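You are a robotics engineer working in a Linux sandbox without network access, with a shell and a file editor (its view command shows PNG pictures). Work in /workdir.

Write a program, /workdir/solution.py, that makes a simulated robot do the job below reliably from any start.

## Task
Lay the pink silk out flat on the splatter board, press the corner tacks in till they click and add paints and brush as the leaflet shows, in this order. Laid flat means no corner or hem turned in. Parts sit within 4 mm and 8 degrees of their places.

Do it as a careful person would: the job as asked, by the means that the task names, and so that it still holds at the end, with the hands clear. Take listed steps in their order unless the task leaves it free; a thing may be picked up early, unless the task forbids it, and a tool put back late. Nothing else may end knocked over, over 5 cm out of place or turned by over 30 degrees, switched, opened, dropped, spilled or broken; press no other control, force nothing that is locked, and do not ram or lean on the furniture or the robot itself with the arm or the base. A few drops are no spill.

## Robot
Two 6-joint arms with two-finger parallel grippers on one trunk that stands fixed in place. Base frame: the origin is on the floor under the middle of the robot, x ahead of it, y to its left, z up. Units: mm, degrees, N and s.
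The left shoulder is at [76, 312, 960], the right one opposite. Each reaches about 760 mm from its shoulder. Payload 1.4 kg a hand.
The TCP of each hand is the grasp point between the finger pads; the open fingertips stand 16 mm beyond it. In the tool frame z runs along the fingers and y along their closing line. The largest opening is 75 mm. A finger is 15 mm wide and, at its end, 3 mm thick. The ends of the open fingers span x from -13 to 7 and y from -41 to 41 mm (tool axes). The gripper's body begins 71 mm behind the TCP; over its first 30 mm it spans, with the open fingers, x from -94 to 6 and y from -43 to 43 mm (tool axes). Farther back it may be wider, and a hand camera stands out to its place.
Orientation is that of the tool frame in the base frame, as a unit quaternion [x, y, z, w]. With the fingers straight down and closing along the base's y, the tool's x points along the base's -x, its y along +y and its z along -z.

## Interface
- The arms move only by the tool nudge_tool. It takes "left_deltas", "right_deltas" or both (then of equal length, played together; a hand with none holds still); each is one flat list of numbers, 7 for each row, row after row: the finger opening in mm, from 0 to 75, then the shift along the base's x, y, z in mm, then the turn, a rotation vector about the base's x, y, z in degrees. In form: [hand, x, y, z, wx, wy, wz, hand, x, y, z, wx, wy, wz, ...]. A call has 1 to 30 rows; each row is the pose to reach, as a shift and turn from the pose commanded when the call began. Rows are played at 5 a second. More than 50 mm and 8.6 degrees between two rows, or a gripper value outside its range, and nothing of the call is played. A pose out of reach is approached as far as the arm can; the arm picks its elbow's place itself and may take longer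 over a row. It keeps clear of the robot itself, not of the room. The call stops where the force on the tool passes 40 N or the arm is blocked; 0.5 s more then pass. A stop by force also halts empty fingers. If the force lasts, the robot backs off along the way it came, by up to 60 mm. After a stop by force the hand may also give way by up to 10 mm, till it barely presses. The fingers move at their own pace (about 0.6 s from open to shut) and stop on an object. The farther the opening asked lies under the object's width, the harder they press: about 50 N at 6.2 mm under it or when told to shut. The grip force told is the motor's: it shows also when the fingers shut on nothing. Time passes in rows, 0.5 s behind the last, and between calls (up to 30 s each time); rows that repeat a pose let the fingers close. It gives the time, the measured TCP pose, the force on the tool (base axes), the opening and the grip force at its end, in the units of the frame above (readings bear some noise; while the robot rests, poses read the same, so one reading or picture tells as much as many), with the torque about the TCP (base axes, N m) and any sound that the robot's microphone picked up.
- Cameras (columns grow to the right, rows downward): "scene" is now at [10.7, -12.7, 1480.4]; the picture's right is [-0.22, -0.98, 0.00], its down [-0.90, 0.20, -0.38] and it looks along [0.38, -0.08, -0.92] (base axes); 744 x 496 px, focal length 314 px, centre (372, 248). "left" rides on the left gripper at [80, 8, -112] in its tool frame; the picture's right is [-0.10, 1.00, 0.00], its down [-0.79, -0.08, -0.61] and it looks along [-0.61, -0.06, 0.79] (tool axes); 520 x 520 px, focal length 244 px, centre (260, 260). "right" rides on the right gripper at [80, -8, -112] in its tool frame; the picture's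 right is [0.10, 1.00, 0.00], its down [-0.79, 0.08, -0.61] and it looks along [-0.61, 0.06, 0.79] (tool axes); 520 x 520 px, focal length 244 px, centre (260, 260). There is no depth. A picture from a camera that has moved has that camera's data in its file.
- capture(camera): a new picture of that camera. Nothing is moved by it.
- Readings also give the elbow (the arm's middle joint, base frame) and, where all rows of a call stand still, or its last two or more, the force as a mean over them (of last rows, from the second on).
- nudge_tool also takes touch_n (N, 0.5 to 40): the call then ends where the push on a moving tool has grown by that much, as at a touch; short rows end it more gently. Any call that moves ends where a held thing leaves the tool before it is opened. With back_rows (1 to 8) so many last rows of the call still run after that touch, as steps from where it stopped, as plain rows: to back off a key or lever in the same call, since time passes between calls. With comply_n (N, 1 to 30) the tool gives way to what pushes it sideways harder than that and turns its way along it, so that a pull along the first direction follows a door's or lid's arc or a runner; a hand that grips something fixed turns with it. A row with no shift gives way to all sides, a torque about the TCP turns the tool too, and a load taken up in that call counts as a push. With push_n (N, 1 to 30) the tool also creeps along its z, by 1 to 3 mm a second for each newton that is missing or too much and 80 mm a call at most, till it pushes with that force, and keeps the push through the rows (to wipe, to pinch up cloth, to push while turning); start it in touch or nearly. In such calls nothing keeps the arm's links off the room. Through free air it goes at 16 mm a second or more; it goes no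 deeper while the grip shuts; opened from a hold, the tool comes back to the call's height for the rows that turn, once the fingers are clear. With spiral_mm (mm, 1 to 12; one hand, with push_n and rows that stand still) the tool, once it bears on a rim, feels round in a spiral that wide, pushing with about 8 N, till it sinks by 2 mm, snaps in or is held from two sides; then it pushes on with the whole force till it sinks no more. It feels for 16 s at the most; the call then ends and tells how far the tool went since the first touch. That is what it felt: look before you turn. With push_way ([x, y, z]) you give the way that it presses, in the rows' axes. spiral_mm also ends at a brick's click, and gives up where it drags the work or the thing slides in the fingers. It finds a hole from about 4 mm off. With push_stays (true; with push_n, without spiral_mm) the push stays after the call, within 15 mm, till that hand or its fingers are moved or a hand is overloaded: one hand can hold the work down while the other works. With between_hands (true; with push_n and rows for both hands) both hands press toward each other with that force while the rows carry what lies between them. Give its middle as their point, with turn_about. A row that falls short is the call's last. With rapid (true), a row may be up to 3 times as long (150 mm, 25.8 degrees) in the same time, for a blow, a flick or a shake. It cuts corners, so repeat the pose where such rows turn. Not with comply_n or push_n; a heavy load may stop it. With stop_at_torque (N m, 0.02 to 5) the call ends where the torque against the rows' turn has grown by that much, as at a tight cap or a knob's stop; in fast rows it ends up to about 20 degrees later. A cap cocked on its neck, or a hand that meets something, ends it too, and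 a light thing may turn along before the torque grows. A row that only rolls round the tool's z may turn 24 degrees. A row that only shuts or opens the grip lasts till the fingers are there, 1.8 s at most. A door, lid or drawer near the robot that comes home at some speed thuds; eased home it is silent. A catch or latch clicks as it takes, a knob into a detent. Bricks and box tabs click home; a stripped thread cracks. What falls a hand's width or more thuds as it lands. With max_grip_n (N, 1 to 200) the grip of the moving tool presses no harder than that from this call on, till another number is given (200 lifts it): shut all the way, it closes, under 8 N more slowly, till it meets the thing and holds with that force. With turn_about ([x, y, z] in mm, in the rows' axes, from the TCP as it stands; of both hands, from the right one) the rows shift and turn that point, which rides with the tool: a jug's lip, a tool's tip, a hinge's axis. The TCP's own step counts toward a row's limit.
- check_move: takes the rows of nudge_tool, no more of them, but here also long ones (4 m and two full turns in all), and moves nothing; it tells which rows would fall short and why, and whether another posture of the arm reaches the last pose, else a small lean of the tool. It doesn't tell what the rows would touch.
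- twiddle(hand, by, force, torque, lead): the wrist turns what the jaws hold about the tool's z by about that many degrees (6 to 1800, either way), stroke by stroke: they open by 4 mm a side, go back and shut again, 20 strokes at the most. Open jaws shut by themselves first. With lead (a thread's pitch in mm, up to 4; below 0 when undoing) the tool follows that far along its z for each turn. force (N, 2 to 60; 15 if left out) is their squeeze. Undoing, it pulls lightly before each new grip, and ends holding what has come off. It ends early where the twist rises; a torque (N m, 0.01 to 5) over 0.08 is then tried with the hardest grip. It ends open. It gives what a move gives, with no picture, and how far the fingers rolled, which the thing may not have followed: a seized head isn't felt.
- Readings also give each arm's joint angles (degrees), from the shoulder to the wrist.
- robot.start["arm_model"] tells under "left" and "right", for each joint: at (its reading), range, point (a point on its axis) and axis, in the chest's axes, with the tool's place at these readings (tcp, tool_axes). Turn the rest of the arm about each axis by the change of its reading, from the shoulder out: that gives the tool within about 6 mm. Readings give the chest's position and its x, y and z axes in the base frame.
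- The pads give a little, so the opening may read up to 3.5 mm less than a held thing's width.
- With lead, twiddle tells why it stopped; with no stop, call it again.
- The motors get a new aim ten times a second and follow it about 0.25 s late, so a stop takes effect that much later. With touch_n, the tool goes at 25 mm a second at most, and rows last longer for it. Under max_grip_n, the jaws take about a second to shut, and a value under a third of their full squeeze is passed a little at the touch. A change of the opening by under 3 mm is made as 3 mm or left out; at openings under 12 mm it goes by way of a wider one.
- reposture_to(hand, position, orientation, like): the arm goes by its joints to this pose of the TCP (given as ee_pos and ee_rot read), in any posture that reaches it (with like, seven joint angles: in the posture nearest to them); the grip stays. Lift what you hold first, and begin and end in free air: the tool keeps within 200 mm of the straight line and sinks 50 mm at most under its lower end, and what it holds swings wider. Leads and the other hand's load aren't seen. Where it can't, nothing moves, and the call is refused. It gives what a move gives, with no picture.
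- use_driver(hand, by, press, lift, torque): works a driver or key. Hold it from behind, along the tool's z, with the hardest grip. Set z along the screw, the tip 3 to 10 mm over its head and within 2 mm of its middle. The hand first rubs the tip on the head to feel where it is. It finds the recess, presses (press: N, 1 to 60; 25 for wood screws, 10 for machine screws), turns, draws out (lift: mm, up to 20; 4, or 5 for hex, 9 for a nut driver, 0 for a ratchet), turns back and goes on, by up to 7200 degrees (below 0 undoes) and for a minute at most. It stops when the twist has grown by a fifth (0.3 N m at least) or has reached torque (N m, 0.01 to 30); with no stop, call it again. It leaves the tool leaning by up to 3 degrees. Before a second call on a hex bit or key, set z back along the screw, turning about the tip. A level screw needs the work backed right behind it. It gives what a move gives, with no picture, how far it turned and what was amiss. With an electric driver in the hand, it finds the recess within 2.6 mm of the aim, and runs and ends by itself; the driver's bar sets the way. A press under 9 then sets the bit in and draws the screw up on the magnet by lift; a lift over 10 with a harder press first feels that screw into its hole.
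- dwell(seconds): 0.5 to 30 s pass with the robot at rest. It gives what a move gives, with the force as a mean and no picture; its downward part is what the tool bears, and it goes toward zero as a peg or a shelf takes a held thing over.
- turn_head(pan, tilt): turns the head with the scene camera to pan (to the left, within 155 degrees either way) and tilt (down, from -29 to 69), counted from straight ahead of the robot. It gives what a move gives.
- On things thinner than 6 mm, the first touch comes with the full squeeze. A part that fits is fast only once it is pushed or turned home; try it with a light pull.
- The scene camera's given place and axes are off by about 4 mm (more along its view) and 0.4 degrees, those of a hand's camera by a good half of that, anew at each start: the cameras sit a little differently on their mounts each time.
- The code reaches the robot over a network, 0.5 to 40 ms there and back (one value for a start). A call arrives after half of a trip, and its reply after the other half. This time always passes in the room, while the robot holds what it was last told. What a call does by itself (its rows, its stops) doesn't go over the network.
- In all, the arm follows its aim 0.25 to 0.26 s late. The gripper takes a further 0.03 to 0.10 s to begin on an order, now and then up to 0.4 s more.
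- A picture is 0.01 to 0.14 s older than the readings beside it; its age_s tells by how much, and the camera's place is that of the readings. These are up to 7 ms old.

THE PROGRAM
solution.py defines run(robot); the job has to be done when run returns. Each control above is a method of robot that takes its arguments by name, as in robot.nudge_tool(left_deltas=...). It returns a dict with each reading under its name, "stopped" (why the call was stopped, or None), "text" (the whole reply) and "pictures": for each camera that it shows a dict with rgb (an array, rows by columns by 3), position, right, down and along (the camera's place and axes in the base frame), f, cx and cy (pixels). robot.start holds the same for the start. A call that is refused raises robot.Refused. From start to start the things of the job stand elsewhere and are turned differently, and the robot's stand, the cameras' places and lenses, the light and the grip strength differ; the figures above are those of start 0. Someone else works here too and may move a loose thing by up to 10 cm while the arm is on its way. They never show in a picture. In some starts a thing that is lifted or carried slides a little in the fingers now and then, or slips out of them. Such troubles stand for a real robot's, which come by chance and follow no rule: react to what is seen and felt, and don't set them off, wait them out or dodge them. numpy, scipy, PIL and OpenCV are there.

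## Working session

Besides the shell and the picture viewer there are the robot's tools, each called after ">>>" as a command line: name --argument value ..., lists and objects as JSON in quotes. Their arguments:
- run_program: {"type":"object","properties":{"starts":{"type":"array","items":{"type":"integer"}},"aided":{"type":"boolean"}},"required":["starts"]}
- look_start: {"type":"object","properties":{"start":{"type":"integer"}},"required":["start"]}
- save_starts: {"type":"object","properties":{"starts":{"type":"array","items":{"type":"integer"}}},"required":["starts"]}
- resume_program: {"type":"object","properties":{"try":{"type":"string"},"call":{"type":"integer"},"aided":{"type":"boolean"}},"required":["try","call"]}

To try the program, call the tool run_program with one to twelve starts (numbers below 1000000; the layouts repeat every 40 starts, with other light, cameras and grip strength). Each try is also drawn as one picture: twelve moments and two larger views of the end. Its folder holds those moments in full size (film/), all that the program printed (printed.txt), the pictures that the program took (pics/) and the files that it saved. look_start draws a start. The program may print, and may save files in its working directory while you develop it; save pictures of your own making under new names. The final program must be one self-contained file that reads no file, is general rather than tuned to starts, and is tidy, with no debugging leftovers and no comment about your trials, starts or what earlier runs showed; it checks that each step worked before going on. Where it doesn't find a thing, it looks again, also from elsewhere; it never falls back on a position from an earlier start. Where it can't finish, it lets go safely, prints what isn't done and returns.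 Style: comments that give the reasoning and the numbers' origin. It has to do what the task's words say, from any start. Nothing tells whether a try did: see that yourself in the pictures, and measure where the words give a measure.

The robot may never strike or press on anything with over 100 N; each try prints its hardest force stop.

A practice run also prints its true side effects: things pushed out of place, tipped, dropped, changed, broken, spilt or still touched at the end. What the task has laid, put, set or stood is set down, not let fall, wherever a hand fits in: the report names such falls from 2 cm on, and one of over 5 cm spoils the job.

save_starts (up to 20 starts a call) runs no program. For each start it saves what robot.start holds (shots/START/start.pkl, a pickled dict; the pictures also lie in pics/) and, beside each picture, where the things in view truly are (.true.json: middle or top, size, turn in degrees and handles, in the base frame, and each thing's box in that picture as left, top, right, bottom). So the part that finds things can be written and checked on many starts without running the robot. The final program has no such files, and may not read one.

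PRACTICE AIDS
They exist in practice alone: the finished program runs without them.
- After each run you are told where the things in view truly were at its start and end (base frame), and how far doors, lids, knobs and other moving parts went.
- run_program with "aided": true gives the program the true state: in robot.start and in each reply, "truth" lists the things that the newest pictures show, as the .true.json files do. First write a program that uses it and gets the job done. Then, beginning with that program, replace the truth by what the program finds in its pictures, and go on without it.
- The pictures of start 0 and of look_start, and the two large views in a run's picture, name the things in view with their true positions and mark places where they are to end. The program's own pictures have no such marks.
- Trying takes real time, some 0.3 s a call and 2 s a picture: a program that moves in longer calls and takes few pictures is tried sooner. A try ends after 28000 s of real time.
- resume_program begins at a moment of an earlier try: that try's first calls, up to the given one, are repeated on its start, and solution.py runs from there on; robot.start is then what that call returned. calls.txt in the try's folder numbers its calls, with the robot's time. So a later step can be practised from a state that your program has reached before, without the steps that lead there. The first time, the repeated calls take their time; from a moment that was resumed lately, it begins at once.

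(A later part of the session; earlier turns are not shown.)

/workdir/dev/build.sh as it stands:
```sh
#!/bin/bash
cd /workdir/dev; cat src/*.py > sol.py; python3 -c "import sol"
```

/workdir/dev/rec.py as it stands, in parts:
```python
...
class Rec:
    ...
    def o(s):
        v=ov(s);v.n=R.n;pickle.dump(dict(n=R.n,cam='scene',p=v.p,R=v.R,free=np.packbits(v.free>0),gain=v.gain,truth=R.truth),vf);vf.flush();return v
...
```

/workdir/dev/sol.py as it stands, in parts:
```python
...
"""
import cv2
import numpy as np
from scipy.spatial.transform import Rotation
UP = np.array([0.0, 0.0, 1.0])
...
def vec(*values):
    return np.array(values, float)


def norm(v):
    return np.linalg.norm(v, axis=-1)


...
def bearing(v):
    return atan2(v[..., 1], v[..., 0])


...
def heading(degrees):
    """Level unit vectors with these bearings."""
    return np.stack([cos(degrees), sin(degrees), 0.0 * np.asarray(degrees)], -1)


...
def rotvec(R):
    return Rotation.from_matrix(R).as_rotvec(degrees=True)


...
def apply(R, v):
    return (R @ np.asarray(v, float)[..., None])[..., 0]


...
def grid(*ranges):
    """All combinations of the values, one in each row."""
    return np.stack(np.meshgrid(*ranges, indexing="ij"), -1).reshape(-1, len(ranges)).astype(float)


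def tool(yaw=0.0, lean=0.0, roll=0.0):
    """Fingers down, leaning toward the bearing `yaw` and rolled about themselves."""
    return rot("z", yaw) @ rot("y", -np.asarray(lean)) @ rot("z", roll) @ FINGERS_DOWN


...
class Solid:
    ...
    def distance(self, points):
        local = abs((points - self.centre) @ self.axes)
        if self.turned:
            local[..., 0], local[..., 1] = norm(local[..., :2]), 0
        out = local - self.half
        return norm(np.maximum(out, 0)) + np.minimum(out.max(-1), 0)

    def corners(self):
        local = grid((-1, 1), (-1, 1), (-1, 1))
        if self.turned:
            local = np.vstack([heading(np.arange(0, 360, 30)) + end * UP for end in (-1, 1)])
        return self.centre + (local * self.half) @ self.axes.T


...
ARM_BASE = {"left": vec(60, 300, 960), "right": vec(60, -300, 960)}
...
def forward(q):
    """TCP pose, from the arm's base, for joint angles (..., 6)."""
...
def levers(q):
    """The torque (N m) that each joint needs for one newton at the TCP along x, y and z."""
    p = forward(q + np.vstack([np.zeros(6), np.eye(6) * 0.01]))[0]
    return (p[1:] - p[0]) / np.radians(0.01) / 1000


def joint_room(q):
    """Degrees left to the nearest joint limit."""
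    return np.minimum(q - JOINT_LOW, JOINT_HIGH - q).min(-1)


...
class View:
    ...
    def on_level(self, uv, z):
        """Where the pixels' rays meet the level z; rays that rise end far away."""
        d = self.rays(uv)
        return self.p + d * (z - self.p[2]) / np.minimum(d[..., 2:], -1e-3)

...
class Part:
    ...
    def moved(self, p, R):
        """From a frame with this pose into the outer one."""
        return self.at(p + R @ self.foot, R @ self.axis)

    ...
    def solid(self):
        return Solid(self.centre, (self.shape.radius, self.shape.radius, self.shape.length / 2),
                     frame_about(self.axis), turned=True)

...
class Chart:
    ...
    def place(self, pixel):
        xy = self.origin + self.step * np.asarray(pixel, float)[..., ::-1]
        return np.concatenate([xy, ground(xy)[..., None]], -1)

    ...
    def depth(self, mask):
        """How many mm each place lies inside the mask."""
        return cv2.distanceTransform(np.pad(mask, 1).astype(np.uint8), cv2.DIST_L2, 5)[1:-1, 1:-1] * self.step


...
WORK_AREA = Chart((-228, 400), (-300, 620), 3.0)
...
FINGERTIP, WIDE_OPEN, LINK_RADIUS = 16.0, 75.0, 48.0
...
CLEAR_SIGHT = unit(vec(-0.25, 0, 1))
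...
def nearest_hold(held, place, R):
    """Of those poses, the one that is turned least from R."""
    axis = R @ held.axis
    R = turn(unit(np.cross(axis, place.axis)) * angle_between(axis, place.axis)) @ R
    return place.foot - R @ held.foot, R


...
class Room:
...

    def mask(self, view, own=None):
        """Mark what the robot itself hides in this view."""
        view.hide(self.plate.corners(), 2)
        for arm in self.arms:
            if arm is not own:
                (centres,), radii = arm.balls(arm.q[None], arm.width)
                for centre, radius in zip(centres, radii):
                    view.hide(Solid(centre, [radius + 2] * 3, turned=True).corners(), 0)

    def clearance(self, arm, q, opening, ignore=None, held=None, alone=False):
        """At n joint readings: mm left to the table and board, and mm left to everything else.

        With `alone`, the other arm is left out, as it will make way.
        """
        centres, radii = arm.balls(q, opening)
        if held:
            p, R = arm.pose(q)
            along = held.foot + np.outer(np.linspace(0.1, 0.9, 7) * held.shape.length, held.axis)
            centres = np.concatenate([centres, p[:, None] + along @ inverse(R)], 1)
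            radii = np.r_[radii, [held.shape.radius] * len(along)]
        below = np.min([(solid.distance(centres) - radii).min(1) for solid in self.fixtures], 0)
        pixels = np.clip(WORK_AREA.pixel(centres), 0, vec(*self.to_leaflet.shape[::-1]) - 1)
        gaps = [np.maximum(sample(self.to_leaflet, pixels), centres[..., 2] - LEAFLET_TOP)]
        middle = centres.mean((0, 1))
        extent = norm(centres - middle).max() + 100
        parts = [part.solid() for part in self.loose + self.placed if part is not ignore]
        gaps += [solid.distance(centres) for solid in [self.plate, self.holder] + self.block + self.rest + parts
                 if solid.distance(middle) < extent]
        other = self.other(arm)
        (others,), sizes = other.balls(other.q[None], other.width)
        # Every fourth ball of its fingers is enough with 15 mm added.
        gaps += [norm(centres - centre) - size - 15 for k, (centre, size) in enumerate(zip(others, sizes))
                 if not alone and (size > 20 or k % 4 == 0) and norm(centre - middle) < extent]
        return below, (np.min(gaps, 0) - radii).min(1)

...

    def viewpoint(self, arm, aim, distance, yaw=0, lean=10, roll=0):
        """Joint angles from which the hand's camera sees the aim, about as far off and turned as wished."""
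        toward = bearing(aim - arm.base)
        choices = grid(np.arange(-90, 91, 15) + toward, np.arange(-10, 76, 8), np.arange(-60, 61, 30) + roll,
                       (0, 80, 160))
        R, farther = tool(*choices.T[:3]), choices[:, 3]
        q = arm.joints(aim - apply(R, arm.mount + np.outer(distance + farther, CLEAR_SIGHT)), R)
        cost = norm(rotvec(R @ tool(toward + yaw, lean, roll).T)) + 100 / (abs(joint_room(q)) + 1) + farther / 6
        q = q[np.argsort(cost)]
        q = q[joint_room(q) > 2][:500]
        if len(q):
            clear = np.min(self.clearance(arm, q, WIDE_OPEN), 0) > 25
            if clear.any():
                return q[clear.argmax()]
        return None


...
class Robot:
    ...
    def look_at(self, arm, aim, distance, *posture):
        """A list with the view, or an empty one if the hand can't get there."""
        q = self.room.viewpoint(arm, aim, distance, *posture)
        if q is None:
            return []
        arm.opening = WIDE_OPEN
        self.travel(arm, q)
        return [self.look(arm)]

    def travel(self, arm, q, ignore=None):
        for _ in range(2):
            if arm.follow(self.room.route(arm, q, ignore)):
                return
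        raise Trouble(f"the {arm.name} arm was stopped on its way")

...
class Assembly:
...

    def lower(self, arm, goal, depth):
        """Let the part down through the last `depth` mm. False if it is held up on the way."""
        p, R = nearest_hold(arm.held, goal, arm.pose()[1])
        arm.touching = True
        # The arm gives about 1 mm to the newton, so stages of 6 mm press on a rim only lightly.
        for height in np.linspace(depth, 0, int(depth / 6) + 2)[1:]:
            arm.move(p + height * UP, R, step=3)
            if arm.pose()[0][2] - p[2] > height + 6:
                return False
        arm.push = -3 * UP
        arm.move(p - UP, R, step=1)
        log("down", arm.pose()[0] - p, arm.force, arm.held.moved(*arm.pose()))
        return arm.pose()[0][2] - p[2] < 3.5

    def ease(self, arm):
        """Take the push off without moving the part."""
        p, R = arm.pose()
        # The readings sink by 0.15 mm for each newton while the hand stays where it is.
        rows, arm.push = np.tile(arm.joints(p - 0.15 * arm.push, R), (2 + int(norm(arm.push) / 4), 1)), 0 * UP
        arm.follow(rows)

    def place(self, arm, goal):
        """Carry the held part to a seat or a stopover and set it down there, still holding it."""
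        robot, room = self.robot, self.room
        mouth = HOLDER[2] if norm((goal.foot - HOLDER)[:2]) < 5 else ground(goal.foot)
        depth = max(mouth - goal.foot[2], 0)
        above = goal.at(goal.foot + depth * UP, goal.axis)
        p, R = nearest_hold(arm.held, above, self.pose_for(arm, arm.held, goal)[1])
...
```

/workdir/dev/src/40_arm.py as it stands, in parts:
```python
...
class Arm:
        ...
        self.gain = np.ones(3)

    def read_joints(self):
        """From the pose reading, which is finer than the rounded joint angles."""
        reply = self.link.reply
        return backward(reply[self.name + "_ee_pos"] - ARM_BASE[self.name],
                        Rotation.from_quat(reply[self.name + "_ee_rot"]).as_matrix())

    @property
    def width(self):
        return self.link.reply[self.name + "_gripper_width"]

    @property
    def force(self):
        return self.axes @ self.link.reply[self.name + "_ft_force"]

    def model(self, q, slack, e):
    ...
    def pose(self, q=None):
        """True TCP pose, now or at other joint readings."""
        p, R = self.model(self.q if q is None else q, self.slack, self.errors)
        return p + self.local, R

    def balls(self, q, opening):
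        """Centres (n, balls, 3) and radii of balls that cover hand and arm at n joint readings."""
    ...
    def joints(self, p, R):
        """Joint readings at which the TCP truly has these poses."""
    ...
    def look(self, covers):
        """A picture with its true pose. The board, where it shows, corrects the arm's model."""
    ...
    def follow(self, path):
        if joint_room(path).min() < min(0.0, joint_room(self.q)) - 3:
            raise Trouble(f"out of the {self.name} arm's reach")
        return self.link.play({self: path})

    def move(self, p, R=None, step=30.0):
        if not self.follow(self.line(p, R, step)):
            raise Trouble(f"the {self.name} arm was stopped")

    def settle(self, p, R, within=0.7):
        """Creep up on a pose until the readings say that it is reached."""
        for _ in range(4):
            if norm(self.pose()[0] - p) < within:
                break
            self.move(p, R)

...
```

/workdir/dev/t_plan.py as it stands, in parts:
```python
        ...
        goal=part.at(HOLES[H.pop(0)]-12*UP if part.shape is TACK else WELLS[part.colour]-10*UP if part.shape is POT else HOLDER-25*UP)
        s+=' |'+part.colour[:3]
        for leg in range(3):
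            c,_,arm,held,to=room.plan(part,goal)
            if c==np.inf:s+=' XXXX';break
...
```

```bash
cd /workdir; cat > dev/ed.py <<'E'
"""tiny edit helpers: F('40').sub(a,b).between(a,b,new).save()"""
import glob
class F:
    def __init__(s,k):s.p=glob.glob(f'/workdir/dev/src/{k}*.py')[0];s.s=open(s.p).read()
    def sub(s,a,b):
        assert a in s.s,('missing',a[:60]);s.s=s.s.replace(a,b);return s.save()
    def between(s,a,b,new):
        i=s.s.index(a);j=s.s.index(b,i) if b else len(s.s);s.s=s.s[:i]+new+s.s[j:];return s.save()
    def save(s):open(s.p,'w').write(s.s);return s
E
cd dev; python3 - <<'E'
from ed import F
F('40').between('    def read_joints','    @property','''    def read_joints(self):
        """The joint readings, whose rounding is made good by the finer reading of the TCP's place."""
        reply = self.link.reply
        swing, shoulder, _, elbow, pitch, yaw, roll = reply[self.name + "_joint angles"]
        q = vec(-swing, shoulder, elbow, pitch, yaw - 90, roll)
        miss = reply[self.name + "_ee_pos"] - ARM_BASE[self.name] - forward(q)[0]
        return q + np.degrees(np.linalg.pinv(levers(q).T) @ miss / 1000)

''')
F('50').between('    def mask(','    def clearance','''    def mask(self, view, own=None):
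        """Mark what the robot itself hides in this view."""
        uv = np.dstack(np.indices(view.free.shape)[::-1])
        top = self.plate.corners()[:, 2].max()
        hidden = (self.plate.distance(view.on_level(uv, top)) < 6) & (view.p[2] > top)
        rays = np.float32(view.rays(uv))
        for arm in self.arms:
            if arm is not own:
                (centres,), radii = arm.balls(arm.q[None], arm.width)
                for offset, radius in zip(np.float32(centres - view.p), radii + 2):
                    hidden |= rays @ offset > np.sqrt(max(offset @ offset - radius ** 2, 0))
        view.free[hidden] = 0

''').between('    def viewpoint',None,'''    def viewpoints(self, arm, aim, distance, yaw=0, lean=10, roll=0):
        """Joint angles from which the hand's camera sees the aim; first those about as far off and turned as wished."""
        toward = bearing(aim - arm.base)
        choices = grid(np.arange(-90, 91, 15) + toward, np.arange(-10, 76, 8), np.arange(-60, 61, 30) + roll,
                       (0, 80, 160))
        R, farther = tool(*choices.T[:3]), choices[:, 3]
        q = arm.joints(aim - apply(R, arm.mount + np.outer(distance + farther, CLEAR_SIGHT)), R)
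        cost = norm(rotvec(R @ tool(toward + yaw, lean, roll).T)) + 100 / (abs(joint_room(q)) + 1) + farther / 6
        q = q[np.argsort(cost)]
        q = q[joint_room(q) > 2][:600]
        # Looking needs no tight spots, and the robot's own guard wants up to 45 mm.
        return q[np.min(self.clearance(arm, q, WIDE_OPEN), 0) > 45] if len(q) else q


''')
F('55').between('        q = self.room.viewpoint','    def travel','''        arm.opening = WIDE_OPEN
        for q in self.room.viewpoints(arm, aim, distance, *posture)[:60:20]:
            with suppress(Trouble):
                self.travel(arm, q)
                return [self.look(arm)]
        return []

''')
F('10').sub('import cv2\n','from contextlib import suppress\n\nimport cv2\n')
F('70').between('    def lower(','    def ease','''    def lower(self, arm, goal, depth):
        """Let the part down into a seat of this depth. False if it is held up on the way."""
        p, R = nearest_hold(arm.held, goal, arm.pose()[1])
        for height in (7, 3):
            arm.move(p + (depth + height) * UP, R, step=3)
        arm.settle(vec(*p[:2], arm.pose()[0][2] - 0.5), R, 1.5)
        arm.touching = True
        # The arm gives about 1 mm to the newton, so stages of 8 mm press on a rim only lightly.
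        for height in np.linspace(depth, 0, int(depth / 8) + 2)[1:]:
            arm.push = -2 * UP
            arm.move(p + height * UP, R, step=3)
            for radius in (2, 3.5, 0):
                lag = arm.pose()[0][2] - p[2] - height
                if lag < 3:
                    break
                if not radius:
                    return False
                # Friction can hold it on the seat's bevel; stirring lets it slide in.
                log("stir", height, lag, arm.held.moved(*arm.pose()))
                circle = heading(np.arange(0, 721, 45)) * radius * np.minimum(np.hanning(17) * 3, 1)[:, None]
                arm.push = -4 * UP
                arm.follow(arm.joints(p + (height + lag - 3) * UP + circle, R))
                arm.move(p + height * UP, R, step=3)
        log("down", arm.pose()[0] - p, arm.force, arm.held.moved(*arm.pose()))
        return True

''')
s=open('t_plan.py').read()
s=s.replace("        s+=' |'+part.colour[:3]\n","""        s+=' |'+part.colour[:3]
        X=WORK_AREA.points;room.bare=WORK_AREA.depth((X[...,2]<0)&(X[...,0]>-212)&(X[...,1]<525)&(room.to_leaflet>0)&(np.min([o.distance(X+5*UP) for o in room.block+room.rest+[p.solid() for p in room.loose]],0)>5))
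""")
open('t_plan.py','w').write(s)
E
./build.sh; cd ..; (timeout 560 python3 dev/t_plan.py $(seq 0 19) > /tmp/p1 2>&1 &  timeout 560 python3 dev/t_plan.py $(seq 20 39) > /tmp/p2 2>&1; wait); cat /tmp/p1 /tmp/p2 | sed 's/|tea //g'
```

```text
0 28s  r45(11) l40(12) r50(12) l55(12) |red l25(10) |yel l10(10) |blu l30(10) |bla l40(11) |whi l95(34) l85
1 9s  r45(12) l25(11) l45(11) l25(10) |bla l10(10) |red l20(11) |yel l10(12) |blu l25(10) |whi l85(17)
2 11s  l-15(25) r45 l0(12) l35(11) l-30(13) |bla l5(10) |red l10(10) |yel l10(13) |blu l50(16) |whi l90(22)
3 25s  r45(11) l20(10) l40(11) XXXX |red l20(10) |yel l15(10) |bla l35(11) |blu l35(11) |whi XXXX
4 10s  l10(19) r45 l35(12) l40(11) l40(10) |bla l10(10) |red l15(10) |yel l35(12) |blu l45(12) |whi l90(23)
5 12s  r30(21) r35(11) r5(25) l50 l10(9) |yel l15(10) |red l25(11) |blu l15(11) |bla l20(10) |whi l85(17)
6 35s  r45(11) l15(10) l40(14) l30(10) |red l10(10) |blu l15(10) |bla l10(10) |yel l45(16) |whi l90(33) l85
7 11s  r45(11) r5(11) r40(11) l50(12) |bla l5(12) |blu l10(10) |red l25(10) |yel l50(13) |whi l85(17)
8 13s  XXXX l-30(13) l40(11) l0(11) |red l-30(14) |bla l10(9) |blu l10(10) |yel l45(17) |whi l85(18)
9 13s  XXXX l35(13) r45(10) l45(12) |yel l-25(13) |bla l0(11) |red l10(10) |blu l15(10) |whi l85(18)
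10 8s  r55(13) l15(9) l50(12) |bla l10(9) |yel l0(12) |blu l10(10) |red l25(10) |whi l85(18)
11 9s  r50(11) l35(16) r45(11) l10(10) |bla l10(9) |red l25(10) |yel l35(11) |blu l30(11) |whi l90(18)
12 9s  r40(11) l40(11) l50(19) l35(10) |blu l10(9) |bla l10(11) |yel l15(10) |red l25(10) |whi l85(18)
13 9s  r40(12) r5(11) l45(12) l15(10) |blu l10(9) |yel l25(11) |bla l25(11) |red l30(10) |whi l85(18)
14 28s  r50(12) r5(10) l45(11) l10(10) |bla l10(10) |blu l10(10) |red l25(10) |yel l55(13) |whi XXXX
15 11s  l45(12) r15(14) l50(11) l10(11) |bla l-25(13) |blu l10(10) |yel l25(13) |red l50(16) |whi l85(18)
16 13s  l-30(25) r45 l-35(14) l-35(15) l10(11) |yel l0(12) |blu l10(10) |red l10(10) |bla l0(12) |whi l85(18)
17 17s  r-35(17) l-30(13) r45(11) l0(11) |bla l10(9) |blu l10(10) |yel l10(13) |red XXXX |whi l85(18)
18 10s  r50(16) l35(13) l40(11) l0(10) |red l10(12) |blu l40(11) |yel l25(10) |bla l35(11) |whi l85(17)
19 14s  l-35(25) r45 l-30(14) l45(12) l10(11) |bla l0(10) |yel l-15(13) |red l15(9) |blu l50(15) |whi l85(18)
20 29s  l20(23) r45 l20(9) r50(13) l10(9) |blu l10(10) |bla l10(10) |yel l25(11) |red l40(11) |whi XXXX
21 9s  r45(12) l25(11) r45(12) l10(9) |blu l10(9) |yel l10(10) |red l20(10) |bla l30(12) |whi l85(17)
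22 12s  l50(23) l10(15) XXXX l10(9) |yel l10(10) |blu l10(9) |bla l10(10) |red l20(10) |whi l90(19)
23 27s  l20(22) r45 l20(9) l45(10) l20(9) |blu l10(9) |red l20(10) |yel l35(13) |bla l30(11) |whi XXXX
24 11s  XXXX l25(11) r45(11) l10(10) |red l15(11) |blu l20(11) |bla l20(10) |yel l45(14) |whi l85(17)
25 8s  l55(14) l10(11) l40(10) l35(11) |bla l10(10) |blu l10(10) |yel l40(13) |red l35(11) |whi l85(18)
26 11s  l-35(18) l-10(14) l45(11) l-20(13) |red l-30(15) |blu l5(10) |yel l-20(13) |bla l-15(13) |whi l85(19)
27 11s  r45(10) l20(11) l-35(17) l15(11) |red l-20(14) |bla l10(10) |blu l10(11) |yel l10(12) |whi l85(18)
28 10s  l45(25) l10(10) l45(11) l45(11) |red l10(10) |blu l10(10) |yel l10(9) |bla l20(11) |whi l90(23)
29 16s  l-35(25) r45 l-35(26) r45(10) l-15(13) |bla l10(10) |blu l5(10) |yel l-15(14) |red l15(10) |whi l85(18)
30 37s  r45(12) r40(14) r45(10) l35(10) |bla l10(10) |blu l10(10) |red l30(12) |yel l40(13) |whi l90(33) l85
31 10s  r-30(17) l-30(13) l40(11) l0(12) |yel l5(11) |red l15(10) |blu l45(15) |bla l25(13) |whi l85(18)
32 13s  r45(13) r60(15) r45(11) l10(9) |bla l10(10) |yel l25(12) |blu l20(10) |red XXXX |whi l85(17)
33 13s  l-30(25) r45 l-35(13) l50(15) XXXX |bla l5(10) |blu l5(10) |red l15(10) |yel l10(13) |whi l85(18)
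34 10s  r-20(17) l10(12) l50(13) l10(11) |bla l10(10) |blu l10(10) |red l10(10) |yel l-15(13) |whi l85(18)
35 13s  r5(28) l-20(14) r45(11) l-15(13) |bla l-30(14) |red l10(10) |yel l-15(13) |blu l5(11) |whi l85(18)
36 14s  l10(20) r40 l45(11) r45(10) l30(10) |bla l0(11) |red l20(11) |yel l25(12) |blu l35(11) |whi l85(17)
37 12s  l-35(15) l-20(13) l40(10) l-35(15) |red l10(11) |yel l-15(13) |bla l0(12) |blu l15(12) |whi l85(18)
38 28s  r40(11) r15(11) l50(11) l25(9) |red l25(11) |blu l15(10) |bla l15(10) |yel l55(14) |whi XXXX
39 12s  l-25(30) r40 l25(10) r55(21) l10(9) |red l15(10) |yel l10(10) |blu l20(10) |bla l50(13) |whi l85(17)
```

```bash
cd /workdir; wc -l dev/src/*; ls dev; ls runs | tail
```

```text
  195 dev/src/10_geometry.py
  273 dev/src/20_board.py
  224 dev/src/30_parts.py
  319 dev/src/40_arm.py
  242 dev/src/50_room.py
   76 dev/src/55_robot.py
  202 dev/src/70_assembly.py
 1531 total
__pycache__
ba.py
build.sh
cal.pkl
cal2.pkl
cols.py
ed.py
exp_carry.py
exp_lay.py
exp_lay2.py
fit.py
fric.py
held.py
k.py
kin0.py
layouts.pkl
mont.py
o
old_views.pkl
old_views.py
pic.py
rec.py
rect.py
scene_poses.pkl
sol.py
src
survey.py
t1.py
t_find.py
t_fit.py
t_plan.py
t_stiff.py
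tips.py
trk.py
012_start96
013_start3
014_start3
015_start1
015_start20
015_start8
016_start0
016_start20
016_start26
016_start8
```

```bash
cd /workdir; cat dev/src/10_geometry.py dev/src/20_board.py
```

```text
"""Set up the splatter board: silk, tacks, paints and brush, in that order.

All places are in the board's frame: origin in the middle of the drawn square,
x away from the robot, y toward the wooden strip, z up. Units: mm, degrees, N.
"""
from contextlib import suppress

import cv2
import numpy as np
from scipy.spatial.transform import Rotation

UP = np.array([0.0, 0.0, 1.0])
HANDS = ("left", "right")


class Trouble(Exception):
    """A step did not work out; whoever catches it tries again or gives up."""


# ---------------------------------------------------------------- geometry

def vec(*values):
    return np.array(values, float)


def norm(v):
    return np.linalg.norm(v, axis=-1)


def unit(v):
    return v / (norm(v)[..., None] + 1e-12)


def sin(degrees):
    return np.sin(np.radians(degrees))


def cos(degrees):
    return np.cos(np.radians(degrees))


def atan2(y, x):
    return np.degrees(np.arctan2(y, x))


def bearing(v):
    return atan2(v[..., 1], v[..., 0])


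def angle_between(a, b):
    return np.degrees(np.arccos(np.clip((unit(a) * unit(b)).sum(-1), -1, 1)))


def heading(degrees):
    """Level unit vectors with these bearings."""
    return np.stack([cos(degrees), sin(degrees), 0.0 * np.asarray(degrees)], -1)


def rot(axis, degrees):
    """Rotation matrices about "x", "y" or "z", for any array of angles."""
    k = "xyz".index(axis)
    i, j = (k + 1) % 3, (k + 2) % 3
    R = np.zeros(np.shape(degrees) + (3, 3))
    R[..., k, k] = 1
    R[..., i, i] = R[..., j, j] = cos(degrees)
    R[..., j, i] = sin(degrees)
    R[..., i, j] = -R[..., j, i]
    return R


def turn(rotvec):
    return Rotation.from_rotvec(rotvec, degrees=True).as_matrix()


def rotvec(R):
    return Rotation.from_matrix(R).as_rotvec(degrees=True)


def inverse(R):
    return np.swapaxes(R, -1, -2)


def apply(R, v):
    return (R @ np.asarray(v, float)[..., None])[..., 0]


def frame_about(axis):
    """Some rotation matrix whose z is this axis."""
    x = unit(np.cross(np.eye(3)[np.argmin(abs(axis))], axis))
    return np.column_stack([x, np.cross(axis, x), axis])


def grid(*ranges):
    """All combinations of the values, one in each row."""
    return np.stack(np.meshgrid(*ranges, indexing="ij"), -1).reshape(-1, len(ranges)).astype(float)


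def tool(yaw=0.0, lean=0.0, roll=0.0):
    """Fingers down, leaning toward the bearing `yaw` and rolled about themselves."""
    return rot("z", yaw) @ rot("y", -np.asarray(lean)) @ rot("z", roll) @ FINGERS_DOWN


def ramp(x, low, high):
    """0 at `low`, 1 at `high`, whichever is the greater."""
    return np.clip((x - low) / (high - low), 0, 1)


def wrap(degrees):
    return (degrees + 180) % 360 - 180


class Solid:
    """A box with these half sizes or, if `turned`, a cylinder about its z."""

    def __init__(self, centre, half, axes=np.eye(3), turned=False):
        self.centre, self.half, self.axes, self.turned = vec(*centre), vec(*half), axes, turned

    def distance(self, points):
        local = abs((points - self.centre) @ self.axes)
        if self.turned:
            local[..., 0], local[..., 1] = norm(local[..., :2]), 0
        out = local - self.half
        return norm(np.maximum(out, 0)) + np.minimum(out.max(-1), 0)

    def corners(self):
        local = grid((-1, 1), (-1, 1), (-1, 1))
        if self.turned:
            local = np.vstack([heading(np.arange(0, 360, 30)) + end * UP for end in (-1, 1)])
        return self.centre + (local * self.half) @ self.axes.T


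# -------------------------------------------------------------- kinematics
# Link sizes are those of robot.start["arm_model"]. Both arms are alike when
# the joints are counted as: swing, shoulder, elbow, wrist pitch, wrist yaw, roll.

FINGERS_DOWN = np.diag([-1.0, 1.0, -1.0])
ARM_BASE = {"left": vec(60, 300, 960), "right": vec(60, -300, 960)}
SHOULDER_OUT, UPPER_ARM, FOREARM, WRIST_LINK = 20.0, 264.0, 252.24, 74.0
FOREARM_KINK = 13.76
WRIST_TO_TCP = vec(44, 0, 166.3)
# The elbow's low end is not its stop: nearly stretched, the arm cannot be steered.
JOINT_LOW = vec(-120, -60, 24, -88, -88, -118)
JOINT_HIGH = vec(120, 118, 165, 88, 88, 118)


def link_angles(q):
    """Forward lean from the upright of upper arm, forearm and wrist link."""
    return q[..., 1], q[..., 1] + q[..., 2] - FOREARM_KINK, q[..., 1] + q[..., 2] + q[..., 3]


def forward(q):
    """TCP pose, from the arm's base, for joint angles (..., 6)."""
    a, b, c = link_angles(q)
    out = SHOULDER_OUT + UPPER_ARM * sin(a) + FOREARM * sin(b) + WRIST_LINK * sin(c)
    up = UPPER_ARM * cos(a) + FOREARM * cos(b) + WRIST_LINK * cos(c)
    wrist = np.stack([out * cos(q[..., 0]), out * sin(q[..., 0]), up], -1)
    R = rot("z", q[..., 0]) @ rot("y", c - 180) @ rot("x", q[..., 4]) @ rot("z", q[..., 5]) @ FINGERS_DOWN
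    return wrist + R @ WRIST_TO_TCP, R


def backward(p, R):
    """Joint angles for TCP poses, elbow up. Out of reach, the elbow is under its limit."""
    wrist = p - R @ WRIST_TO_TCP
    swing = bearing(wrist)
    M = rot("z", -swing) @ R @ FINGERS_DOWN
    pitch = atan2(M[..., 0, 2], M[..., 2, 2]) + 180
    yaw = np.degrees(np.arcsin(np.clip(-M[..., 1, 2], -1, 1)))
    out = norm(wrist[..., :2]) - SHOULDER_OUT - WRIST_LINK * sin(pitch)
    up = wrist[..., 2] - WRIST_LINK * cos(pitch)
    spread = (out ** 2 + up ** 2 - UPPER_ARM ** 2 - FOREARM ** 2) / (2 * UPPER_ARM * FOREARM)
    bend = np.degrees(np.arccos(np.clip(spread, -1, 1)))
    shoulder = atan2(out, up) - atan2(FOREARM * sin(bend), UPPER_ARM + FOREARM * cos(bend))
    elbow = bend + FOREARM_KINK
    return np.stack([swing, shoulder, elbow, pitch - shoulder - elbow, yaw, atan2(M[..., 1, 0], M[..., 1, 1])], -1)


def levers(q):
    """The torque (N m) that each joint needs for one newton at the TCP along x, y and z."""
    p = forward(q + np.vstack([np.zeros(6), np.eye(6) * 0.01]))[0]
    return (p[1:] - p[0]) / np.radians(0.01) / 1000


def joint_room(q):
    """Degrees left to the nearest joint limit."""
    return np.minimum(q - JOINT_LOW, JOINT_HIGH - q).min(-1)


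def gravity_load(q):
    """Rough share of the arm's weight that bends each joint: its lever, scaled to about 1."""
    a, b, c = link_angles(q)
    hand = (WRIST_LINK + 60 * cos(q[..., 4])) * sin(c)
    fore = FOREARM * sin(b) + hand / 2
    return np.stack([0 * a, (1.3 * UPPER_ARM * sin(a) + fore) / 500, fore / 250, hand / 100, sin(q[..., 4]), 0 * a], -1)


# --------------------------------------------------------------- the board
# Its measures come from close pictures of it; they are good to about 0.3 mm.

TABLE = -20.0
BOARD_HALF, STRIP_END, OUTLINE = 154.8, 240.0, 125.0
HOLES = {(i, j): vec(131.0 * i, 95.0 * j, 0) for i in (-1, 1) for j in (-1, 1)}
HOLE_MARK, RING = 5.3, 25.8
# The leaflet puts each pot into the ring of its colour.
WELLS = {colour: vec(-119.0 + 58.0 * k, 198.0, 0) for k, colour in enumerate(("yellow", "black", "blue", "red"))}
HOLDER, HOLDER_HALF = vec(119.0, 198.0, 30.0), 15.0
PAINT = {"table": (150, 175, 160), "board": (188, 200, 212), "wood": (214, 183, 134), "yellow": (235, 205, 50),
         "black": (60, 60, 62), "blue": (70, 110, 215), "red": (215, 60, 60)}
# Tests for each material, on red and blue less green (as shares of the brightness), the brightness (160 on the
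# table) and how near the pixel is to burning out. Each ramp lies midway between the material and its like.
LOOKS = {
    "teal": lambda r, b, light, burnt: (ramp(r, -0.24, -0.5), ramp(b, 0.25, 0.1)),
    "yellow": lambda r, b, light, burnt: (ramp(b + r, -0.25, -0.55), ramp(r, -0.15, -0.03)),
    "black": lambda r, b, light, burnt: (ramp(light + 50 * ramp(r + b, -0.13, -0.22), 110, 75),
                                         ramp(abs(r - b), 0.25, 0.14)),
    "blue": lambda r, b, light, burnt: (ramp(b, 0.15, 0.45),),
    "red": lambda r, b, light, burnt: (ramp(r + b, 0.3, 0.8), ramp(r, 0.1, 0.3)),
    "white": lambda r, b, light, burnt: (ramp(light, 100, 140), ramp(r, -0.1, -0.05), ramp(r - b, 0.25, 0.15)),
    "wood": lambda r, b, light, burnt: (ramp(r, 0.03, 0.15), ramp(b, -0.14, -0.24), ramp(b + r, -0.5, -0.3)),
    "table": lambda r, b, light, burnt: (ramp(r + b, -0.1, -0.17), ramp(r + b, -0.48, -0.38)),
    # Where the red burns out, pink fades toward white, and only the board's blue tinge tells the two apart.
    "silk": lambda r, b, light, burnt: (ramp(r - b / 2 + 0.08 * burnt, 0, 0.09), ramp(b, -0.16, -0.09),
                                        ramp(r, 0.7, 0.5), ramp(light, 60, 90)),
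}


def sample(image, uv):
    """Bilinear samples at pixel places (..., n, 2); zero outside the picture."""
    flat = uv.reshape(-1, uv.shape[-2], 2).astype(np.float32)
    values = cv2.remap(image, flat[..., 0], flat[..., 1], cv2.INTER_LINEAR)
    return values.reshape(uv.shape[:-1] + image.shape[2:])


def blur(image, sigma):
    return cv2.GaussianBlur(image.astype(np.float32), (0, 0), sigma)


def grow(mask, pixels):
    disc = cv2.getStructuringElement(cv2.MORPH_ELLIPSE, (2 * pixels + 1,) * 2)
    return cv2.dilate(mask.astype(np.uint8), disc) > 0


def shrink(mask, pixels):
    return ~grow(~mask, pixels)


def blobs(mask, least):
    """The mask's connected pieces of at least so many pixels, largest first."""
    count, labels, stats, _ = cv2.connectedComponentsWithStats(mask.astype(np.uint8))
    order = sorted(range(1, count), key=lambda k: -stats[k, 4])
    return [labels == k for k in order if stats[k, 4] >= least]


def pixels_of(mask):
    return np.argwhere(mask)[:, ::-1].astype(float)


class View:
    """A picture with its camera's pose; `free` marks the pixels that no hand covers."""

    def __init__(self, picture, position=None, axes=None):
        self.rgb = np.asarray(picture["rgb"])
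        self.smooth = blur(self.rgb, 0.7)
        self.f = picture["f"]
        self.centre = vec(picture["cx"], picture["cy"]) - 0.5
        if position is None:
            position = vec(*picture["position"])
            axes = turn(rotvec(np.column_stack([picture[k] for k in ("right", "down", "along")])))
        self.p, self.R = position, axes
        self.free = np.ones(self.rgb.shape[:2], np.float32)
        self.gain, self.maps = np.ones(3), {}

    def project(self, points, R=None):
        local = (points - self.p) @ (self.R if R is None else R)
        return local[..., :2] / np.maximum(local[..., 2:], 1.0) * self.f + self.centre

    def rays(self, uv):
        flat = (uv - self.centre) / self.f
        return unit(np.concatenate([flat, np.ones_like(flat[..., :1])], -1) @ self.R.T)

    def on_level(self, uv, z):
        """Where the pixels' rays meet the level z; rays that rise end far away."""
        d = self.rays(uv)
        return self.p + d * (z - self.p[2]) / np.minimum(d[..., 2:], -1e-3)

    def sees(self, points):
        return sample(self.free, self.project(np.atleast_2d(points))) > 0.99

    def shift(self, change):
        self.p, self.R = self.p + change[:3], turn(change[3:]) @ self.R

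    def outline_of(self, points):
        """Mask of the convex body that these points span."""
        mask = np.zeros(self.free.shape, np.uint8)
        ahead = points[(points - self.p) @ self.R[:, 2] > 5]
        if len(ahead) > 2:
            uv = np.clip(self.project(ahead), -2e4, 2e4)
            cv2.fillConvexPoly(mask, cv2.convexHull(np.round(uv).astype(np.int32)), 1)
        return mask > 0

    def hide(self, points, margin):
        self.free[grow(self.outline_of(points), margin)] = 0

    def balance(self, usual):
        """Find exposure and colour cast from the table and the board's rim, if enough of them shows."""
        points = grid(np.arange(-195, 170, 12), np.arange(-200, 480, 12), [0])
        points = points[abs(points).max(1) > OUTLINE + 8]
        points[:, 2] = ground(points)
        points = points[self.sees(points)]
        self.gain = usual
        if len(points) > 30:
            ratio = (sample(self.smooth, self.project(points)) + 1) / board_colours(points)
            self.gain = np.median(ratio / ratio[:, 1:2], 0) * np.percentile(ratio[:, 1], 60)

    def likeness(self, material):
        """For each pixel, from 0 to 1, how much it looks like this material."""
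        if material not in self.maps:
            colour = self.smooth / np.float32(self.gain)
            light = colour.mean(2)
            # The added 10 keeps the grain of dark pixels from passing for colour.
            r, g, b = np.moveaxis(colour / (light[..., None] + 10), 2, 0)
            burnt = ramp(self.smooth[..., 0], 235, 253)
            self.maps[material] = np.minimum.reduce(LOOKS[material](r - g, b - g, light, burnt)).astype(np.float32)
        return self.maps[material]


def ground(points):
    """Height of the board or the table under these places."""
    x, y = points[..., 0], points[..., 1]
    return np.where((abs(x) < BOARD_HALF) & (y > -BOARD_HALF) & (y < STRIP_END), 0.0, TABLE)


def board_edges():
    """Rows of: point, direction across the edge, RGB weights of the step there, 1 for a thin dark line."""
    rows, grey = [], (0.58, 0.58, 0.58)
    # Board to table loses mostly blue, board to wood gains red as well, wood to table loses red.
    off_board, onto_wood, off_wood = (-0.45, 0, -0.9), (0.4, 0, -0.9), (-1, 0, 0)

    def line(a, b, across, weights, thin=0):
        for p in np.linspace(a, b, int(norm(vec(*a) - b) / 7.5))[1:-1]:
            rows.append([*p, 0, *across, 0, *weights, thin])

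    def circle(centre, radius, weights, count):
        for d in heading(np.arange(count) * 360 / count):
            rows.append([*(centre + radius * d), *d, *weights, 0])

    h, s, o = BOARD_HALF, STRIP_END, OUTLINE
    for k in (-1, 1):
        line((k * o, -o), (k * o, o), (1, 0), grey, 1)
        line((-o, k * o), (o, k * o), (0, 1), grey, 1)
        line((k * h, -h), (k * h, h), (k, 0), off_board)
        line((k * h, h), (k * h, s), (k, 0), off_wood)
    line((-h, -h), (h, -h), (0, -1), off_board)
    line((-h, h), (h, h), (0, 1), onto_wood)
    line((-h, s), (h, s), (0, 1), off_wood)
    for hole in HOLES.values():
        circle(hole, HOLE_MARK, grey, 12)
    for colour, well in WELLS.items():
        circle(well, RING, unit(vec(*PAINT["wood"]) - PAINT[colour]), 24)
    return np.array(rows, float)


def board_colours(points):
    """The colour to be expected at these places on and around the empty board."""
    x, y = points[..., 0], points[..., 1]
    colours = np.zeros(x.shape + (3,), np.float32) + np.float32(PAINT["table"])
    on_board = ground(points) == 0
    colours[on_board] = PAINT["board"]
    colours[on_board & (y > BOARD_HALF)] = PAINT["wood"]
    for colour, well in WELLS.items():
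        colours[abs(np.hypot(x - well[0], y - well[1]) - RING + 3) < 3] = PAINT[colour]
    return colours


BOARD_EDGES = board_edges()
# Red against blue, green against both, and a little brightness: hue tells the
# materials apart whatever the light is.
OPPONENT = np.float32([[1, 0, -1], [-1.5, 3, -1.5], [0.15, 0.15, 0.15]]).T


def search_board(view):
    """Rough board pose in the view's own frame, by correlating a plan view with the board's colours."""
    step, best = 4.0, (-1.0, None, None)
    xs, ys = np.arange(-172, 173, step), np.arange(-172, 260, step)
    pattern = blur(board_colours(grid(xs, ys).reshape(len(xs), len(ys), 2)), 0.8) @ OPPONENT
    across, along = np.arange(-50, 1000, step), np.arange(-800, 800, step)
    colours = view.smooth @ OPPONENT
    for z in (720, 760, 800):  # usual heights of a work table
        plan = grid(across, along, [z]).reshape(len(across), len(along), 3)
        for yaw in range(-42, 43, 6):
            R = rot("z", yaw)
            score = cv2.matchTemplate(sample(colours, view.project(plan @ R.T)), pattern, cv2.TM_CCOEFF_NORMED)
            i, j = np.unravel_index(score.argmax(), score.shape)
            if score[i, j] > best[0]:
                best = (score[i, j], R @ vec(across[i] - xs[0], along[j] - ys[0], z), R)
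    return best[1:]


def aim_at_board(view):
    """Turn a view that may be 8 degrees off until the board's colours lie where they belong."""
    points = grid(np.arange(-174, 175, 10), np.arange(-174, 262, 10), [0])
    rings = [well + (RING - 3) * heading(np.arange(0, 360, 18)) for well in WELLS.values()]
    points = np.vstack([points[abs(points).max(1) > OUTLINE]] + rings)
    wanted, colours = board_colours(points) @ OPPONENT, blur(view.rgb, 2) @ OPPONENT
    for steps in (np.arange(-8, 9, 2), np.arange(-2, 3) * 0.7):
        turns = grid(steps, steps, steps)
        uv = view.project(points, turn(turns) @ view.R)
        seen = (sample(view.free, uv) > 0.99)[..., None]
        a, b = ((c - (c * seen).sum(1, keepdims=True) / (seen.sum(1, keepdims=True) + 1e-6)) * seen
                for c in (sample(colours, uv), wanted))
        score = (a * b).sum((1, 2)) / np.sqrt((a * a).sum((1, 2)) * (b * b).sum((1, 2)) + 1)
        view.R = turn(turns[score.argmax()]) @ view.R


def find_edges(view, edges, reach):
    """Seek each edge within `reach` pixels. Gives its points, picture normals, offsets and the number in sight."""
    points, across = edges[:, :3], edges[:, 3:6]
    uv = view.project(points)
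    normal = unit((view.project(points + 0.1 * np.cross(across, UP)) - uv)[:, ::-1] * (1, -1))
    zoom = ((view.project(points + 0.1 * across) - uv) * normal).sum(1) * 10
    normal *= np.sign(zoom)[:, None]
    steps = np.arange(-reach - 2, reach + 2.01, 0.5)
    path = uv[:, None] + steps[:, None] * normal[:, None]
    level = (sample(view.smooth, path) * edges[:, None, 6:9]).sum(-1)
    before, after = level[:, :-8], level[:, 8:]
    dip = 0.3 * np.minimum(before, after) + 0.35 * (before + after) - level[:, 4:-4]
    strength = np.where(edges[:, 9:] > 0, dip, level[:, 6:-2] - level[:, 2:-6])
    steps = steps[4:-4]
    k = np.clip((strength * (1 - 0.4 * (steps / reach) ** 2)).argmax(1), 1, len(steps) - 2)
    a, b, c = (strength[np.arange(len(k)), k + d] for d in (-1, 0, 1))
    offset = steps[k] + 0.5 * np.clip(0.5 * (a - c) / np.minimum(a - 2 * b + c, -1e-6), -1, 1)
    # Seen flatter than 5 mm a pixel, neighbouring edges run together; 8 grey levels is well over the grain.
    seen = (sample(view.free, path).min(1) > 0.99) & (abs(zoom) > 0.2)
    found = seen & (b > 8)
    return points[found], normal[found], offset[found], seen.sum()


def track_board(view, covariance):
    """Fit the view's pose to the board's edges, from a guess with that covariance.

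    Gives what the edges say about the pose change d, as (A, b) with A d = b at
    unit noise. If they don't fit, it gives None and the view stays as it was.
    """
    start, prior, change = (view.p, view.R), np.linalg.inv(covariance), np.zeros(6)
    unsure = np.sqrt(np.trace(covariance[3:, 3:])) > 0.6 or np.sqrt(np.trace(covariance[:3, :3])) > 4
    for reach in (10, 6, 3, 2) if unsure else (6, 3, 2):
        points, normal, offset, seen = find_edges(view, BOARD_EDGES, reach)
        if len(points) < 25:
            break
        target = view.project(points) + offset[:, None] * normal
        for _ in range(5):
            uv = view.project(points)
            miss = ((target - uv) * normal).sum(1)
            moved = [view.project(points - d[:3], turn(d[3:]) @ view.R) for d in np.eye(6) * 0.01]
            J = ((np.array(moved) - uv) * normal).sum(-1).T * 100
            # Each point counts as 1.2 px unsure, four times its scatter, as errors along an edge go together.
            weight = 1 / np.sqrt(1 + (miss * 5 / reach) ** 2) / 1.2
            A, b = J * weight[:, None], miss * weight
            step = np.linalg.solve(A.T @ A + prior, A.T @ b - prior @ change)
            change += step
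            view.shift(step)
    else:
        if (abs(miss) < 1).sum() > max(25, 0.5 * seen):
            Q, root = np.linalg.qr(A)
            return root, Q.T @ (b - A @ step)
    view.p, view.R = start
    return None
```

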